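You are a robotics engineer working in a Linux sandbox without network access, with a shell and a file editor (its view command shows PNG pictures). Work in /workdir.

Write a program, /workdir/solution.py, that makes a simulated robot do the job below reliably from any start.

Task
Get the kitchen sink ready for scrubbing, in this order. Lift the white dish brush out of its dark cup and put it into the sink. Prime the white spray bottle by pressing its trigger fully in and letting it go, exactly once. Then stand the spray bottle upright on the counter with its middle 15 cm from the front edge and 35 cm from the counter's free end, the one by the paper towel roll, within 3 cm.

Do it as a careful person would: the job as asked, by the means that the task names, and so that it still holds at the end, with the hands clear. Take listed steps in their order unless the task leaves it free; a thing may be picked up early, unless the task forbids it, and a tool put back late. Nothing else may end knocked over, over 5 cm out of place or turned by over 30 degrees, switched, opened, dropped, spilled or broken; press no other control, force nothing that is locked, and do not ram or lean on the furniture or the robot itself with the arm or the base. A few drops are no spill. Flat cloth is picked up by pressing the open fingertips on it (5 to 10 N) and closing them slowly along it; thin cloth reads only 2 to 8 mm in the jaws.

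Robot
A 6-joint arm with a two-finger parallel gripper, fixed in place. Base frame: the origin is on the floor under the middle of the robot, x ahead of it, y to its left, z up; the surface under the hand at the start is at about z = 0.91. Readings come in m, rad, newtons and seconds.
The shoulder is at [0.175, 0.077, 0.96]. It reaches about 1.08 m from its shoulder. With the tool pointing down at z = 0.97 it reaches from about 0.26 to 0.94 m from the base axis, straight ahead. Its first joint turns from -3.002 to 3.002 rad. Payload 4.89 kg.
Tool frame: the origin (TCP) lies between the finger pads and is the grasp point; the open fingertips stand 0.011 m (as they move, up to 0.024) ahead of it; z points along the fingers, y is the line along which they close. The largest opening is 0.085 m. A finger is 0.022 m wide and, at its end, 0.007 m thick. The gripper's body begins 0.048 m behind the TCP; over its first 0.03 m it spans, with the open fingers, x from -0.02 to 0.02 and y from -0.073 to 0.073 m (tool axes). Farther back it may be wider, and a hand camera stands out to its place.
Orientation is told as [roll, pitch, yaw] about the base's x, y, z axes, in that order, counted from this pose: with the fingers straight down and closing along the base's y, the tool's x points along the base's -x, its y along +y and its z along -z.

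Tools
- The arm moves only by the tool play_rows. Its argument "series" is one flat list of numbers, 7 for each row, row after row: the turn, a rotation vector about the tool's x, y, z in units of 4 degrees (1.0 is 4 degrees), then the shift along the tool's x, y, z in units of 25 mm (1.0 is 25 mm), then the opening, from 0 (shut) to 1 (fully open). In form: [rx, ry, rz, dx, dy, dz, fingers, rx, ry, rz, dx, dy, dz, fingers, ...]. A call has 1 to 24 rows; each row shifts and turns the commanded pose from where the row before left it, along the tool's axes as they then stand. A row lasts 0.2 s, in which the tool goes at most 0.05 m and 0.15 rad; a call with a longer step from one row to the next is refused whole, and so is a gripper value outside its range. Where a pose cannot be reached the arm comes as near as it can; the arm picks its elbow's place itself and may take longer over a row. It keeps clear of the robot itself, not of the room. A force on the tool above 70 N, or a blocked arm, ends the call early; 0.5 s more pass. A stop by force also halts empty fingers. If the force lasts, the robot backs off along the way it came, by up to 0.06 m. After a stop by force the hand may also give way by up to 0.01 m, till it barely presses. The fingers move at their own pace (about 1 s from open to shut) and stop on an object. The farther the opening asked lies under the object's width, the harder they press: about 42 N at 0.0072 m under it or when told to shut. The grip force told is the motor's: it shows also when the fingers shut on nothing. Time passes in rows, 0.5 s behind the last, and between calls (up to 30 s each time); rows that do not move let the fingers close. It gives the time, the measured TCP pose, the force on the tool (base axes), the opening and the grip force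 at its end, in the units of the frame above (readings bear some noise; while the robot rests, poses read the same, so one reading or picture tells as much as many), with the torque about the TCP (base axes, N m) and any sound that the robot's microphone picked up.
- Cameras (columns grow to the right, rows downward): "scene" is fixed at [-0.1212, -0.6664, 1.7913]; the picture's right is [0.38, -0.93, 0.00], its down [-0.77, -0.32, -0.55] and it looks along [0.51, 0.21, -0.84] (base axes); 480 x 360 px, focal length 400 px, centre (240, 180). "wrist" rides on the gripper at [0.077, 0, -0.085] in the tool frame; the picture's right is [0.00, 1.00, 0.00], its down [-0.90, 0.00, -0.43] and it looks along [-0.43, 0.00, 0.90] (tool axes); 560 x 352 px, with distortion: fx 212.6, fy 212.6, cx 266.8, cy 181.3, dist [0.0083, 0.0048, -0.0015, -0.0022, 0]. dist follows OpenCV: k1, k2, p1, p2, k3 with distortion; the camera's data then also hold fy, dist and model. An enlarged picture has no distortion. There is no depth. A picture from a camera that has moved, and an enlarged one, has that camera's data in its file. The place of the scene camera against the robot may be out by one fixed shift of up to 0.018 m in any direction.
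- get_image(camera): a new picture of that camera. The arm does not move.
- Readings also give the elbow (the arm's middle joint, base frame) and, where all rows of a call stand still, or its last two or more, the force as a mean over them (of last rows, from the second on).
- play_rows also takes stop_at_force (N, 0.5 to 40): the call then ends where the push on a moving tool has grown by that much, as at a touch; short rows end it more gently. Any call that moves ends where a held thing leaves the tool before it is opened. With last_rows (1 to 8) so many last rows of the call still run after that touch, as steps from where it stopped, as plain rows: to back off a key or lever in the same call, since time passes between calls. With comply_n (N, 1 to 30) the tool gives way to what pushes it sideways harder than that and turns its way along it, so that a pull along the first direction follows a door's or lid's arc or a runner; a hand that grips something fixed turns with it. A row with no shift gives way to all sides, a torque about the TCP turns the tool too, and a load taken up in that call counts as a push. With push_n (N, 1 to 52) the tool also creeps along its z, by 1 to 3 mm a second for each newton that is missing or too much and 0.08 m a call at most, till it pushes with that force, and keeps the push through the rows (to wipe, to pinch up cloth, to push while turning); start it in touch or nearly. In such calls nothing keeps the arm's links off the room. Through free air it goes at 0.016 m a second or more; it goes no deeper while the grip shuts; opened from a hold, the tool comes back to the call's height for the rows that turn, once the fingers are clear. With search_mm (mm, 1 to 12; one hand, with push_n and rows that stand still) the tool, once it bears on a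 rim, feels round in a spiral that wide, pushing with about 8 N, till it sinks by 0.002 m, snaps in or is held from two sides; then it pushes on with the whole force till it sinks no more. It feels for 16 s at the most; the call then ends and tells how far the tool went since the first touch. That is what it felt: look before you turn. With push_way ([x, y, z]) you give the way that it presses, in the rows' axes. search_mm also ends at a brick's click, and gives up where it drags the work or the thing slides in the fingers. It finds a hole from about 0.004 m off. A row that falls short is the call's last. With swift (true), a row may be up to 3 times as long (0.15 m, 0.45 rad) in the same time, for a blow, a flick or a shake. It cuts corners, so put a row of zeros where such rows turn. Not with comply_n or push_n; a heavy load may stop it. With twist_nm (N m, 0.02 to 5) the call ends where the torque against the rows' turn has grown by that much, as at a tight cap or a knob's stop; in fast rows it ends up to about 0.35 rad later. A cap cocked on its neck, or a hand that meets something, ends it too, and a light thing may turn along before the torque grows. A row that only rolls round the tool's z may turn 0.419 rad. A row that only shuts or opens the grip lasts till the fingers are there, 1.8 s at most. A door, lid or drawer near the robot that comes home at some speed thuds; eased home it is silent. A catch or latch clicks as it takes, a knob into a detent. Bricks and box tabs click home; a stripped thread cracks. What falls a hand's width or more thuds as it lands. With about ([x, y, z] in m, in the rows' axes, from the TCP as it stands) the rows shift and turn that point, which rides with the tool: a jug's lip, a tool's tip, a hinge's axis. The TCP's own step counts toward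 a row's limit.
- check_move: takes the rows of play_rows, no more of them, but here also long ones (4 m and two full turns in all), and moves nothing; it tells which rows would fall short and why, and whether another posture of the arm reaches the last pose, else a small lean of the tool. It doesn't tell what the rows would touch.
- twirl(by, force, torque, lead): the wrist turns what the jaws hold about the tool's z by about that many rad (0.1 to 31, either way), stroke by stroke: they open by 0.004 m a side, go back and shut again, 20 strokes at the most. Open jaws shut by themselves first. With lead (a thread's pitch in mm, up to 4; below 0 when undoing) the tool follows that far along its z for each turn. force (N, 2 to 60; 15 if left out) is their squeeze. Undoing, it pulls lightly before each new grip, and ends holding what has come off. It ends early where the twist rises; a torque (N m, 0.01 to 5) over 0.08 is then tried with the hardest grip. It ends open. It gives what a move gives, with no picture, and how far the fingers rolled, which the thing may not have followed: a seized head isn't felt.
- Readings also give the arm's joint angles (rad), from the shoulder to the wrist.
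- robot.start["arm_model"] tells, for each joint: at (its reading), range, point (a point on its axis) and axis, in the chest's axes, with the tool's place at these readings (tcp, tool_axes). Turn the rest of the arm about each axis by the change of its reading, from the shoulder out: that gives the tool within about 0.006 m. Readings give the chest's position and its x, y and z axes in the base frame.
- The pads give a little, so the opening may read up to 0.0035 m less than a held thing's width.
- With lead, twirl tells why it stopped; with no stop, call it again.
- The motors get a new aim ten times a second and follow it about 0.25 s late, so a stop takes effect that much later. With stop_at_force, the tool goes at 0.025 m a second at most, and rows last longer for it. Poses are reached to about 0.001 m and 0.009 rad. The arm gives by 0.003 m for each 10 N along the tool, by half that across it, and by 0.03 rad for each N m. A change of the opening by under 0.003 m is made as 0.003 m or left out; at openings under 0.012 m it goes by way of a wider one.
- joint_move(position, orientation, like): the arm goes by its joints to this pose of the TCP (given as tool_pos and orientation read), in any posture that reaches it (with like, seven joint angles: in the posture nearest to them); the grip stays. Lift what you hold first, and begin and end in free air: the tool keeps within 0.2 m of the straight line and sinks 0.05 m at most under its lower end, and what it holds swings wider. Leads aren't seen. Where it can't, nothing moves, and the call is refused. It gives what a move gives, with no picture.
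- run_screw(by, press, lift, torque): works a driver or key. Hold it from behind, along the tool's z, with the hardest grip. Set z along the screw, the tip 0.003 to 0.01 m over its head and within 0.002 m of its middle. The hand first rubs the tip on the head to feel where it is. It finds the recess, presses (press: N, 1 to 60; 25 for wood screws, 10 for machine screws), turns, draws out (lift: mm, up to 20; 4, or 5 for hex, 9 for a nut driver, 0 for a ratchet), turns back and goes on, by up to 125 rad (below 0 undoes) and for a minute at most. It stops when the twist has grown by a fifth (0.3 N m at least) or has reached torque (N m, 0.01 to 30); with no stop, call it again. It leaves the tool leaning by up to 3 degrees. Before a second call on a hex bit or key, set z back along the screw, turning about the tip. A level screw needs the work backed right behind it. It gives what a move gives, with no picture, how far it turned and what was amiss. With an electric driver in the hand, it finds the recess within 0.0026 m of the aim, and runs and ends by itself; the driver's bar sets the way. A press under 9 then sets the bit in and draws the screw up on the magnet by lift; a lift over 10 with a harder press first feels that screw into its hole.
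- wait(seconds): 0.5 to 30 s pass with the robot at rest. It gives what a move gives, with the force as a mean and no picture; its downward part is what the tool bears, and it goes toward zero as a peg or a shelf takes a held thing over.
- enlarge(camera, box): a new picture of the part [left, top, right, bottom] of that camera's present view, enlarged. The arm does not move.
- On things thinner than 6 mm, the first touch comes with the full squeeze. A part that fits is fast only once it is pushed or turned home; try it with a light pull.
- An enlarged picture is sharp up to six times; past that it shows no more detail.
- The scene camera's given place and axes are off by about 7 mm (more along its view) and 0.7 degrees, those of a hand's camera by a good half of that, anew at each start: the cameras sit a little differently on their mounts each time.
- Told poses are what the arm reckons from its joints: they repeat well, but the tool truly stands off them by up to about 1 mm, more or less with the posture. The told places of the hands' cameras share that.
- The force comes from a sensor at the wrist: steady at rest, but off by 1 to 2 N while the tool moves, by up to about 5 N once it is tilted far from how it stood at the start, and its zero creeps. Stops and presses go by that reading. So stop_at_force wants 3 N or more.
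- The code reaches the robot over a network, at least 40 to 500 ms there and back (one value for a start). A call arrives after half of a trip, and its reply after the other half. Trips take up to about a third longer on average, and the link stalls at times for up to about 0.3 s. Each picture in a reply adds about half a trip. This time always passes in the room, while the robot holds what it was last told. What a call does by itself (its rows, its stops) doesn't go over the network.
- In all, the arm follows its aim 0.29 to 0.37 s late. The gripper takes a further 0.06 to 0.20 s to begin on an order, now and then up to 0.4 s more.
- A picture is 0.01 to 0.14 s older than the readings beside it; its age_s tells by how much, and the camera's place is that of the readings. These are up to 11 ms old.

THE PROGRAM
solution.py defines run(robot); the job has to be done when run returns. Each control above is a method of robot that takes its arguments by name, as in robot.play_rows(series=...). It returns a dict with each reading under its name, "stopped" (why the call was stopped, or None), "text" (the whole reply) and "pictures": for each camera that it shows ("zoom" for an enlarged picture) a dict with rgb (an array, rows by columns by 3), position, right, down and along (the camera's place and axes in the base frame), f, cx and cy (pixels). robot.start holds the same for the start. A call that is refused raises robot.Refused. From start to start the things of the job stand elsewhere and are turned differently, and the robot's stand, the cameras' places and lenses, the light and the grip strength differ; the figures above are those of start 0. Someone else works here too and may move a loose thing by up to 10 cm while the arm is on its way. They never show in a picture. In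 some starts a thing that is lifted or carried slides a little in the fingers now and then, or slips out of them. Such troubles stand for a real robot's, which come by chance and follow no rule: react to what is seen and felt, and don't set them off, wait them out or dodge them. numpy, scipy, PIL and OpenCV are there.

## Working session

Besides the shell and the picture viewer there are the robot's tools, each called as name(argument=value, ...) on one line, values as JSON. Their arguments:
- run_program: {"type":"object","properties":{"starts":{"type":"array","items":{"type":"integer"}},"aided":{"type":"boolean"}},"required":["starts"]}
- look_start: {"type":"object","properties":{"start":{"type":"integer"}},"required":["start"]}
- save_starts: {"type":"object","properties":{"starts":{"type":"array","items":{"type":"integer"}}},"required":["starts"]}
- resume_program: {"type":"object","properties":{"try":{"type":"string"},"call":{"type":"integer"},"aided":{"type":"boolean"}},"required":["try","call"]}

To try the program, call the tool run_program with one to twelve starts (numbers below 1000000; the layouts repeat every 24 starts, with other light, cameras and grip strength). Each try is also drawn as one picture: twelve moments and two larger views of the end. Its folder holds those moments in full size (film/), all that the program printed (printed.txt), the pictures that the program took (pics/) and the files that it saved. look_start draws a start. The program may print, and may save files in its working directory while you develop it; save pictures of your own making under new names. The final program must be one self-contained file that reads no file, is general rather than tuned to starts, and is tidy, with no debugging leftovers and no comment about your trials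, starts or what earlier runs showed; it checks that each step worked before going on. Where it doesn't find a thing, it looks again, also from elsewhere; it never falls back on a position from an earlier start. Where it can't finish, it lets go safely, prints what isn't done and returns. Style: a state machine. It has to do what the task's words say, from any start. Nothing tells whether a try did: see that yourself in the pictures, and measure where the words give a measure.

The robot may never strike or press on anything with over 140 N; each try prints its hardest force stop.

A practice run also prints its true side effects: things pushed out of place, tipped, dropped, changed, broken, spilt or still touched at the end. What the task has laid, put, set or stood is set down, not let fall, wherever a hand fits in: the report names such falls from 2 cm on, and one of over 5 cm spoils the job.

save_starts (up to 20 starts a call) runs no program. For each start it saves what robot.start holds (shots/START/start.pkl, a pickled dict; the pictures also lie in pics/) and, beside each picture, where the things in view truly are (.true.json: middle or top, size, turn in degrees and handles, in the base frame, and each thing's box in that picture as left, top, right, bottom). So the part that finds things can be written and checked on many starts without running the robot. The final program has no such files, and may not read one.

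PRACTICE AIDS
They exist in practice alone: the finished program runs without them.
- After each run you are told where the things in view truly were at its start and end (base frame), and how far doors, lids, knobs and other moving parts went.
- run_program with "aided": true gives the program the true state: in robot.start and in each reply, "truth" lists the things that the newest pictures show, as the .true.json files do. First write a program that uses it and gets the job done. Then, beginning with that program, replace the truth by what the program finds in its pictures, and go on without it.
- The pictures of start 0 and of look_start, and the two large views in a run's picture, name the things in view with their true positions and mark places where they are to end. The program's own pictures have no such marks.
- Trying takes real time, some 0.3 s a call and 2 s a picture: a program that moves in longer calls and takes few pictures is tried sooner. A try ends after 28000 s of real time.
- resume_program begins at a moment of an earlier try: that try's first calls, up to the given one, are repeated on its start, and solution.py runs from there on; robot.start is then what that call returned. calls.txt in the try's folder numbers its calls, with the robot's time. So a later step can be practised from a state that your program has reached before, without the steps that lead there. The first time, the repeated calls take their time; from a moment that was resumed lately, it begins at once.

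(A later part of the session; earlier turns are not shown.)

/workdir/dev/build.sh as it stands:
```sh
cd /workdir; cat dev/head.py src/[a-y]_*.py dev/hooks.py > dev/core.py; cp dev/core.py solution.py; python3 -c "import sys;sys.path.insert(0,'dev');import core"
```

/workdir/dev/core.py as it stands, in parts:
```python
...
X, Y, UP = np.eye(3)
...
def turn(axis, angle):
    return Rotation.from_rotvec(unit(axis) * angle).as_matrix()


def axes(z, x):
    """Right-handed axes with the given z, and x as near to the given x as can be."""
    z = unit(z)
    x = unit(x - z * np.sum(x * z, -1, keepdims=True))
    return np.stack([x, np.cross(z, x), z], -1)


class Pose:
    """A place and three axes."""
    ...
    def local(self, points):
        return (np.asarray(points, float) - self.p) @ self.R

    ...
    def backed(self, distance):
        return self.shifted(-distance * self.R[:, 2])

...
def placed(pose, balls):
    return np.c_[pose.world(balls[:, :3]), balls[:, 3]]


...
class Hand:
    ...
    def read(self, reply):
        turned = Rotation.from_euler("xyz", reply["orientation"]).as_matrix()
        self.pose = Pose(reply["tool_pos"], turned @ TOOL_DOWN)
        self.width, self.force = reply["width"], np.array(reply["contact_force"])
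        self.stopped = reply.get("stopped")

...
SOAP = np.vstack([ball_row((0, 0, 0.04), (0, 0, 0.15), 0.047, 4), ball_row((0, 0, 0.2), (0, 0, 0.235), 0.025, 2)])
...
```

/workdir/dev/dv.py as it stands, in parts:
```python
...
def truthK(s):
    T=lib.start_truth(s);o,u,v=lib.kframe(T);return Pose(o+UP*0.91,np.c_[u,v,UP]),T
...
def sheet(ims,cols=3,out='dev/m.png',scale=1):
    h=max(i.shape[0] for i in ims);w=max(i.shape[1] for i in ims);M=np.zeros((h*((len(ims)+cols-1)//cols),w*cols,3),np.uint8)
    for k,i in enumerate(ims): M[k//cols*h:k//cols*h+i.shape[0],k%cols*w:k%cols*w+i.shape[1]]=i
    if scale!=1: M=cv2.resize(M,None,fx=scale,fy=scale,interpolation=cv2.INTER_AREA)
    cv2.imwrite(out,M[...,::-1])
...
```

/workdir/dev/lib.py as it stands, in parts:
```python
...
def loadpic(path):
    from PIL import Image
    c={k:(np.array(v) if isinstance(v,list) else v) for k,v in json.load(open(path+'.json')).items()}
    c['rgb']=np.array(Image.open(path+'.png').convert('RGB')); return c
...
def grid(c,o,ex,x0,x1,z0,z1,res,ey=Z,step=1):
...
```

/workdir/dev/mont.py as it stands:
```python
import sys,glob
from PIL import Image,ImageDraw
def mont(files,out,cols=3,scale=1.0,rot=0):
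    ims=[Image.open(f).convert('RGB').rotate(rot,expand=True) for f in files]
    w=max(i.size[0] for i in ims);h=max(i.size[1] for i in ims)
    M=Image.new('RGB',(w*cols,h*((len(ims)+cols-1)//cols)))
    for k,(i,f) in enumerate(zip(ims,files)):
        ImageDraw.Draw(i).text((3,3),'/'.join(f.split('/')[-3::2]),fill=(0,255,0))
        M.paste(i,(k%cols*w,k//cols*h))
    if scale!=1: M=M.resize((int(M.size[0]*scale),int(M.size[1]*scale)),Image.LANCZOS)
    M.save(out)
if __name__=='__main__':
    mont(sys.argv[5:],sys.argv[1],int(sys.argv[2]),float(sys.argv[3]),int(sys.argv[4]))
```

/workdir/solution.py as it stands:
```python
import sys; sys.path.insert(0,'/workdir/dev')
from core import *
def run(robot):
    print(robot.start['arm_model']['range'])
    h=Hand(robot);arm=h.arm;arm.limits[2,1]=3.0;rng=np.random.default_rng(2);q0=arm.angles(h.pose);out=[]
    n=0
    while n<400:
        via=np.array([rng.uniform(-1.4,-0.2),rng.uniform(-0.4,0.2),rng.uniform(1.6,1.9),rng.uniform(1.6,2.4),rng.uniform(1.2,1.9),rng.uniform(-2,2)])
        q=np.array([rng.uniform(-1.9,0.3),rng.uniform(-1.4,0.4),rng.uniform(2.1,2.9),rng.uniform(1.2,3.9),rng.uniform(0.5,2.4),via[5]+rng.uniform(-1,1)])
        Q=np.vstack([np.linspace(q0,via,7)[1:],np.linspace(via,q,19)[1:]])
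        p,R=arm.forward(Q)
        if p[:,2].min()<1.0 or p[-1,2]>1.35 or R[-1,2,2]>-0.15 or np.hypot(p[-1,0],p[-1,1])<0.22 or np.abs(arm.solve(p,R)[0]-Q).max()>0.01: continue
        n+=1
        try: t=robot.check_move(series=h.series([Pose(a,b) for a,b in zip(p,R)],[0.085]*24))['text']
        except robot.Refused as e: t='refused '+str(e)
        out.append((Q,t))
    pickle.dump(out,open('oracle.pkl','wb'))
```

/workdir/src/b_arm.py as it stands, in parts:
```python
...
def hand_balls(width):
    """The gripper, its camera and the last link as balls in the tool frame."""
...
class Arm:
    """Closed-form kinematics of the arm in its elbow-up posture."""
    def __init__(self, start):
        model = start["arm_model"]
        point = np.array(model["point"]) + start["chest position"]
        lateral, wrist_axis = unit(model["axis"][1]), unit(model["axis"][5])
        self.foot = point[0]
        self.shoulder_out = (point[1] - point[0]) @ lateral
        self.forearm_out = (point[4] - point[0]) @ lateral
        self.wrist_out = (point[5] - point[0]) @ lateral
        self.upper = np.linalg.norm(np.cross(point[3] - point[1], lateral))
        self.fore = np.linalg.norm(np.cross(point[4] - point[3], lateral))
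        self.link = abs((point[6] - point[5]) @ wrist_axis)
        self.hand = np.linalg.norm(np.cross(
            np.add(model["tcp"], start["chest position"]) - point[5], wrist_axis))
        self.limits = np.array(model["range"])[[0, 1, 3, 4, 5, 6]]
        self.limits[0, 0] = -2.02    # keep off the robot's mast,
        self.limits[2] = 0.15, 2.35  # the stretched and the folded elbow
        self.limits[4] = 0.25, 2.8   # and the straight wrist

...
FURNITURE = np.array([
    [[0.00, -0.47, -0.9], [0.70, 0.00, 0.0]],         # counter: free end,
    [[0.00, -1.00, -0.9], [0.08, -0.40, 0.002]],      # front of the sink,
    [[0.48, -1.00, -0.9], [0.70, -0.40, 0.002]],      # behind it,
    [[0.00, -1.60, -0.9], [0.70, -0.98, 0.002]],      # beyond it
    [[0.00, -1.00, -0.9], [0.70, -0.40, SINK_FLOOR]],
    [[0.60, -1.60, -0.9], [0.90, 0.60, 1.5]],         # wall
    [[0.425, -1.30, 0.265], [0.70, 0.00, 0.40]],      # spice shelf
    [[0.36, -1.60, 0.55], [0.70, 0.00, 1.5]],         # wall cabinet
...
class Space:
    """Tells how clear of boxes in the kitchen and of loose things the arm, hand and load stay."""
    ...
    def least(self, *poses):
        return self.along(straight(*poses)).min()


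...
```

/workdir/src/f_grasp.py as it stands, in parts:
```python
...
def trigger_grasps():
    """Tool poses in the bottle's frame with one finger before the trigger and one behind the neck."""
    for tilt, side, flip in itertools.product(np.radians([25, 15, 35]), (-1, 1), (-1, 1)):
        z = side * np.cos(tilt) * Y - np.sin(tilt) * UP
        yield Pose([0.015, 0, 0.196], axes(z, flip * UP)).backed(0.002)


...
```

View /workdir/dev/m.png

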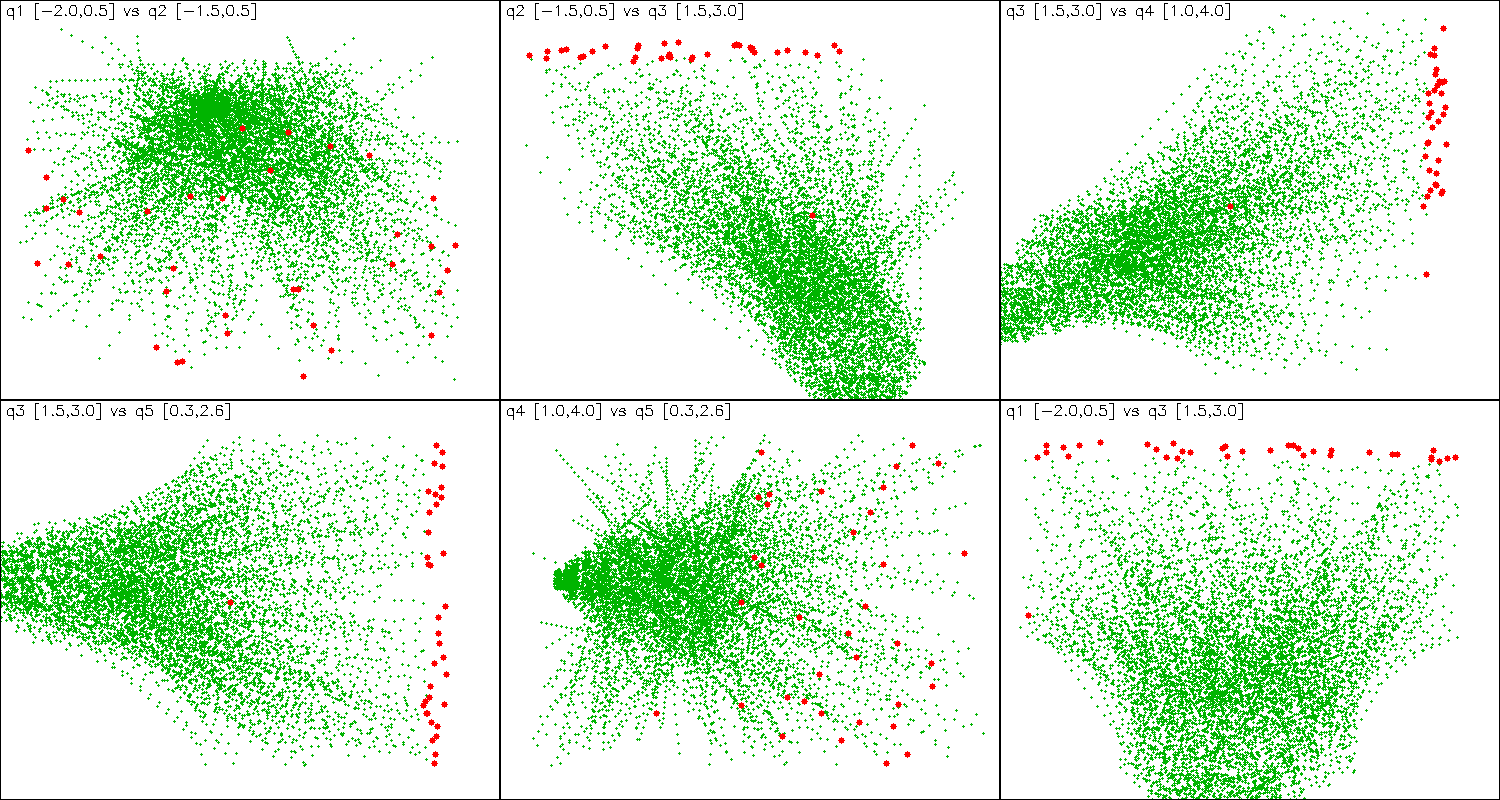

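```bash
cd /workdir && cat > dev/t11.py <<'E'
from dv import *
ims=[]
for s,f in((0,'runs/014_start0/pics/007_wrist'),(0,'runs/014_start0/pics/003_wrist'),(1,'shots/1/pics/000_scene'),(15,'shots/15/pics/000_scene'),(4,'shots/4/pics/000_scene'),(5,'shots/5/pics/000_scene')):
    K,T=truthK(s);c=lib.loadpic(f)
    ims.append(lib.grid(c,K.p,K.R[:,0],-1.3,0.7,-0.9,1.1,0.004,ey=K.R[:,1],step=20))
sheet(ims,3)
E
python3 dev/t11.py
```

```text
(no output)
```

View /workdir/dev/m.png

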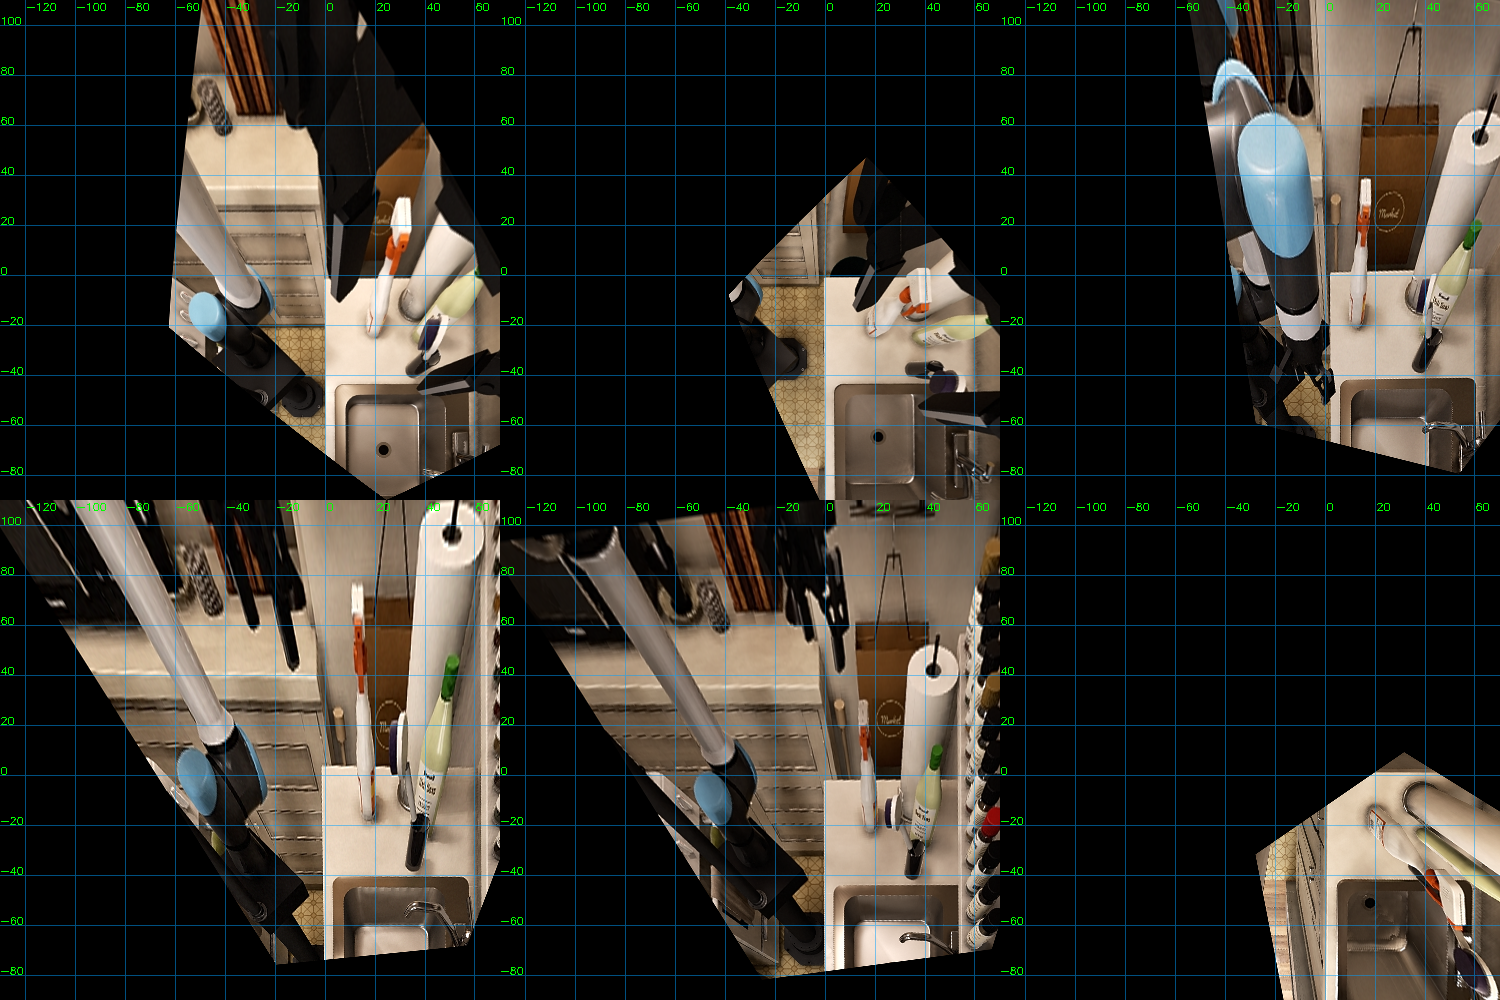

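```bash
cd /workdir && python3 - <<'E'
p='src/b_arm.py';s=open(p).read()
s=s.replace("self.limits[2] = 0.15, 2.35  #","self.limits[2] = 0.15, 2.8   #")
s=s.replace("        self.limits[0, 0] = -2.02    # keep off the robot's mast,\n","        self.limits[:2, 0] = -2.02, -1.3  # keep off the robot's mast,\n")
s=s.replace("    [[0.425, -1.30","    [[-2.0, 0.34, -0.9], [0.90, 1.00, 1.5]],          # beyond the free end\n    [[0.425, -1.30")
open(p,'w').write(s)
p='src/f_grasp.py';s=open(p).read()
s=s.replace('''    for tilt, side, flip in itertools.product(np.radians([25, 15, 35]), (-1, 1), (-1, 1)):
        z = side * np.cos(tilt) * Y - np.sin(tilt) * UP
        yield Pose([0.015, 0, 0.196], axes(z, flip * UP)).backed(0.002)''','''    for tilt, height in ((0.45, 0.196), (0.6, 0.194), (0.78, 0.191)):  # low enough to pass under the head
        for side, flip in itertools.product((-1, 1), repeat=2):
            z = side * np.cos(tilt) * Y - np.sin(tilt) * UP
            yield Pose([0.015, 0, height], axes(z, flip * UP)).backed(0.003)''')
open(p,'w').write(s)
E
sh dev/build.sh; cat > dev/t9.py <<'E'
from dv import *
np.set_printoptions(linewidth=200,suppress=True)
for s in range(24):
    K,T=truthK(s);st=pickle.load(open(f'shots/{s}/start.pkl','rb'));arm=Arm(st)
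    c=np.array(T['spray bottle']['centre']);B=Pose([c[0],c[1],0.91],K.R@turn(UP,-np.pi/2))
    sp=Space(arm,K,FURNITURE,[placed(K@Pose([0.389,-0.25,0],np.eye(3)),SOAP)],hand_balls(0.085))
    print(s,K.local(B.p).round(3)[:2],K.local([0,0,0]).round(2)[:2],np.array([sp.least((B@g).backed(0.08),B@g)*1000 for g in trigger_grasps()]).round().astype(int))
E
python3 dev/t9.py
```

```text
0 [ 0.196 -0.194] [-0.4  -0.28] [-109 -109   64   12  -74  -74   85   18  -33  -33   85   23]
1 [ 0.103 -0.18 ] [-0.4  -0.23] [-39 -39  34  34 -23 -17  58  53 -23  18  84  58]
2 [ 0.172 -0.2  ] [-0.4  -0.23] [-95 -95  54  33 -61 -61  80  43 -16 -16 109  50]
3 [ 0.214 -0.176] [-0.4  -0.23] [-113 -113   68   19  -81  -81   68   27  -45  -45   67   33]
4 [ 0.189 -0.171] [-0.4  -0.23] [-1000 -1000    61    21   -68   -68    86    29   -40   -40    91    35]
5 [ 0.184 -0.186] [-0.4  -0.23] [-98 -98  53  15 -68 -68  78  22 -29 -29  97  27]
6 [ 0.134 -0.2  ] [-0.4  -0.28] [-69 -69  41  22 -43 -43  68  30  -3   5  95  35]
7 [ 0.136 -0.196] [-0.4  -0.28] [-71 -71  42  20 -44 -44  68  28  -7   2  96  33]
8 [ 0.21  -0.193] [-0.4  -0.28] [ -112  -112    70    10 -1000 -1000    71    16   -43   -43    71    21]
9 [ 0.047 -0.19 ] [-0.4  -0.28] [  -20   -20 -1000 -1000    -7    14    14    14    -4    56    64    25]
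10 [ 0.093 -0.171] [-0.4  -0.23] [-42 -42  32  32 -32 -12  55  51 -23  24  80  56]
11 [ 0.182 -0.174] [-0.4  -0.18] [  -98   -98    59    39   -68   -68    85    50 -1000 -1000    99    58]
12 [ 0.2   -0.176] [-0.4  -0.18] [-109 -109   67   36  -76  -76   81   46  -41  -41   81   54]
13 [ 0.159 -0.193] [-0.35 -0.18] [-92 -92  11  11 -56 -56  41  41 -14 -14  74  74]
14 [ 0.143 -0.169] [-0.4  -0.18] [-78 -78  46  46 -49 -49  73  58 -34  -9 100  65]
15 [ 0.18  -0.167] [-0.4  -0.28] [  -98   -98    60     5   -68   -68    84    10 -1000 -1000   101    14]
16 [ 0.11  -0.166] [-0.4  -0.23] [-48 -48  36  34 -37 -21  61  43 -37  13  86  48]
17 [ 0.093 -0.19 ] [-0.4  -0.23] [-28 -28  25  25 -13  -8  56  56 -12  26  81  67]
18 [ 0.188 -0.195] [-0.4  -0.28] [-102 -102   61   13  -68  -68   86   19  -30  -30   93   24]
19 [ 0.158 -0.202] [-0.4  -0.23] [-92 -92  43  25 -55 -55  70  33  -7  -7  98  38]
20 [ 0.217 -0.169] [-0.4  -0.18] [-113 -113   64   31  -84  -84   64   41  -46  -46   64   48]
21 [ 0.165 -0.166] [-0.35 -0.28] [-92 -92  38  12 -56 -56  64  17 -37 -24  90  21]
22 [ 0.167 -0.195] [-0.4  -0.23] [-92 -92  52  32 -56 -56  79  42 -16 -16 108  49]
23 [ 0.221 -0.177] [-0.4  -0.28] [-113 -113   60    5  -84  -84   60   10  -45  -45   60   14]
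```

run_program(starts=[9], aided=true)

```text
start 9: the program ran to its end; ended at 92 s after 50 calls; force stops 0; side effects: none; picture: runs/017_start9/film.png
truly, at the start (base frame, m): dish brush middle [0.712, -0.105, 1.044], turned -101.0 degrees; kitchen sink middle [0.68, -0.445, 0.826], turned 0.0 degrees; spray bottle trigger middle [0.447, 0.054, 1.135], turned to -0.0 degrees (shut 0.0, open 20.0); spray bottle middle [0.447, 0.09, 1.045], turned 90.0 degrees; kitchen counter top [0.55, 0.06, 0.91], turned 0.0 degrees; thyme jar middle [0.863, -0.11, 1.25], turned -58.0 degrees; cinnamon jar middle [0.863, -0.044, 1.25], turned -100.0 degrees; chili jar middle [0.863, -0.176, 1.25], turned -103.0 degrees; turmeric jar middle [0.863, 0.022, 1.25], turned -111.0 degrees; ginger jar middle [0.863, -0.242, 1.25], turned -123.0 degrees; dish soap bottle middle [0.789, 0.03, 1.035], turned -30.0 degrees; brush cup middle [0.756, -0.093, 0.96], turned 0.0 degrees; oregano jar middle [0.863, 0.088, 1.25], turned -121.0 degrees; nutmeg jar middle [0.863, -0.308, 1.25], turned -89.0 degrees
truly, at the end (base frame, m): dish brush middle [0.615, -0.51, 0.771], turned 167.0 degrees; kitchen sink middle [0.68, -0.445, 0.826], turned 0.0 degrees; spray bottle trigger middle [0.447, 0.054, 1.135], turned to -0.0 degrees (shut 0.0, open 20.0); spray bottle middle [0.447, 0.09, 1.045], turned 90.0 degrees; kitchen counter top [0.55, 0.06, 0.91], turned 0.0 degrees; paper towel roll middle [0.768, 0.171, 1.058], turned 0.0 degrees; dish soap bottle middle [0.789, 0.03, 1.035], turned -30.0 degrees; paper towel stand middle [0.766, 0.17, 1.075], turned -160.0 degrees; top counter drawer middle [0.621, 0.055, 0.766], slid to 0.0 (shut 0.0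, open 0.359); brush cup middle [0.756, -0.093, 0.96], turned 0.0 degrees; oregano jar middle [0.863, 0.088, 1.25], turned -121.0 degrees; turmeric jar middle [0.863, 0.022, 1.25], turned -111.0 degrees
truly, parts that move: spray bottle trigger turns from 0 (shut) to 20 (open) degrees: -0 at the start, -0 to -0 on the way, -0 at the end; faucet spout turns from -35 (shut) to 35 (open) degrees: 0 at the start, 0 to 0 on the way, 0 at the end; faucet lever turns from 0 (shut) to 30 (open) degrees: -0 at the start, -0 to -0 on the way, -0 at the end; left sink door turns from 0 (shut) to 90 (open) degrees: 0 at the start, 0 to 0 on the way, 0 at the end; top counter drawer slides from 0 (shut) to 359 (open) mm: 0 at the start, 0 to 0 on the way, 0 at the end
STATE SURVEY cpu 0
edges {'front': 0.74, 'end': 0.22, 'rim': 1.28}
edges {'front': 0.74, 'end': 0.31, 'rim': 1.28}
STATE FIND_BRUSH cpu 3
brush p=[0.275, -0.393, 0.226] x=[-0.95, 0.24, -0.2] z=[-0.23, -0.13, 0.96] 1.6458 0.7488
STATE TAKE_BRUSH cpu 5
grasp p=[0.272, -0.388, 0.229] x=[-0.31, -0.66, 0.69] z=[-0.04, -0.72, -0.7] 0.0400 -0.0105
confirm brush p=[0.274, -0.393, 0.226] x=[-0.96, 0.21, -0.21] z=[-0.24, -0.12, 0.96] 0.8794
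confirm brush p=[0.274, -0.393, 0.226] x=[-0.96, 0.19, -0.21] z=[-0.24, -0.11, 0.96] 0.8499
gripped 0.0323 [0.4, 0.7, 1.9]
drawn 0.0323 [0.0, -0.1, 0.4]
STATE LAY_BRUSH cpu 9
place p=[0.215, -0.676, -0.133] x=[-0.44, 0.84, -0.32] z=[-0.3, -0.47, -0.83] -0.0107
touched 0.0098 [-0.3, -0.3, 2.0] 0.0321
STATE CHECK_BRUSH cpu 11
STATE FIND_BOTTLE cpu 12
bottle p=[0.051, -0.179, 0.002] x=[-0.04, -1.0, 0.0] z=[0.0, 0.0, 1.0] 0.7384
STATE PRIME cpu 13
grasp p=[0.053, -0.194, 0.193] x=[-0.7, 0.03, 0.71] z=[-0.71, 0.03, -0.7] 0.0400
confirm bottle p=[0.047, -0.18, -0.005] x=[0.0, -1.0, 0.0] z=[0.0, 0.0, 1.0] 0.7553
confirm bottle p=[0.047, -0.18, -0.005] x=[0.0, -1.0, 0.0] z=[0.0, 0.0, 1.0] 0.0000
PRIME: the bottle isn't where it was
```

```bash
cd /workdir && python3 dev/mont.py dev/m.png 2 1 0 runs/017_start9/ov0[5-8].jpg
```

```text
(no output)
```

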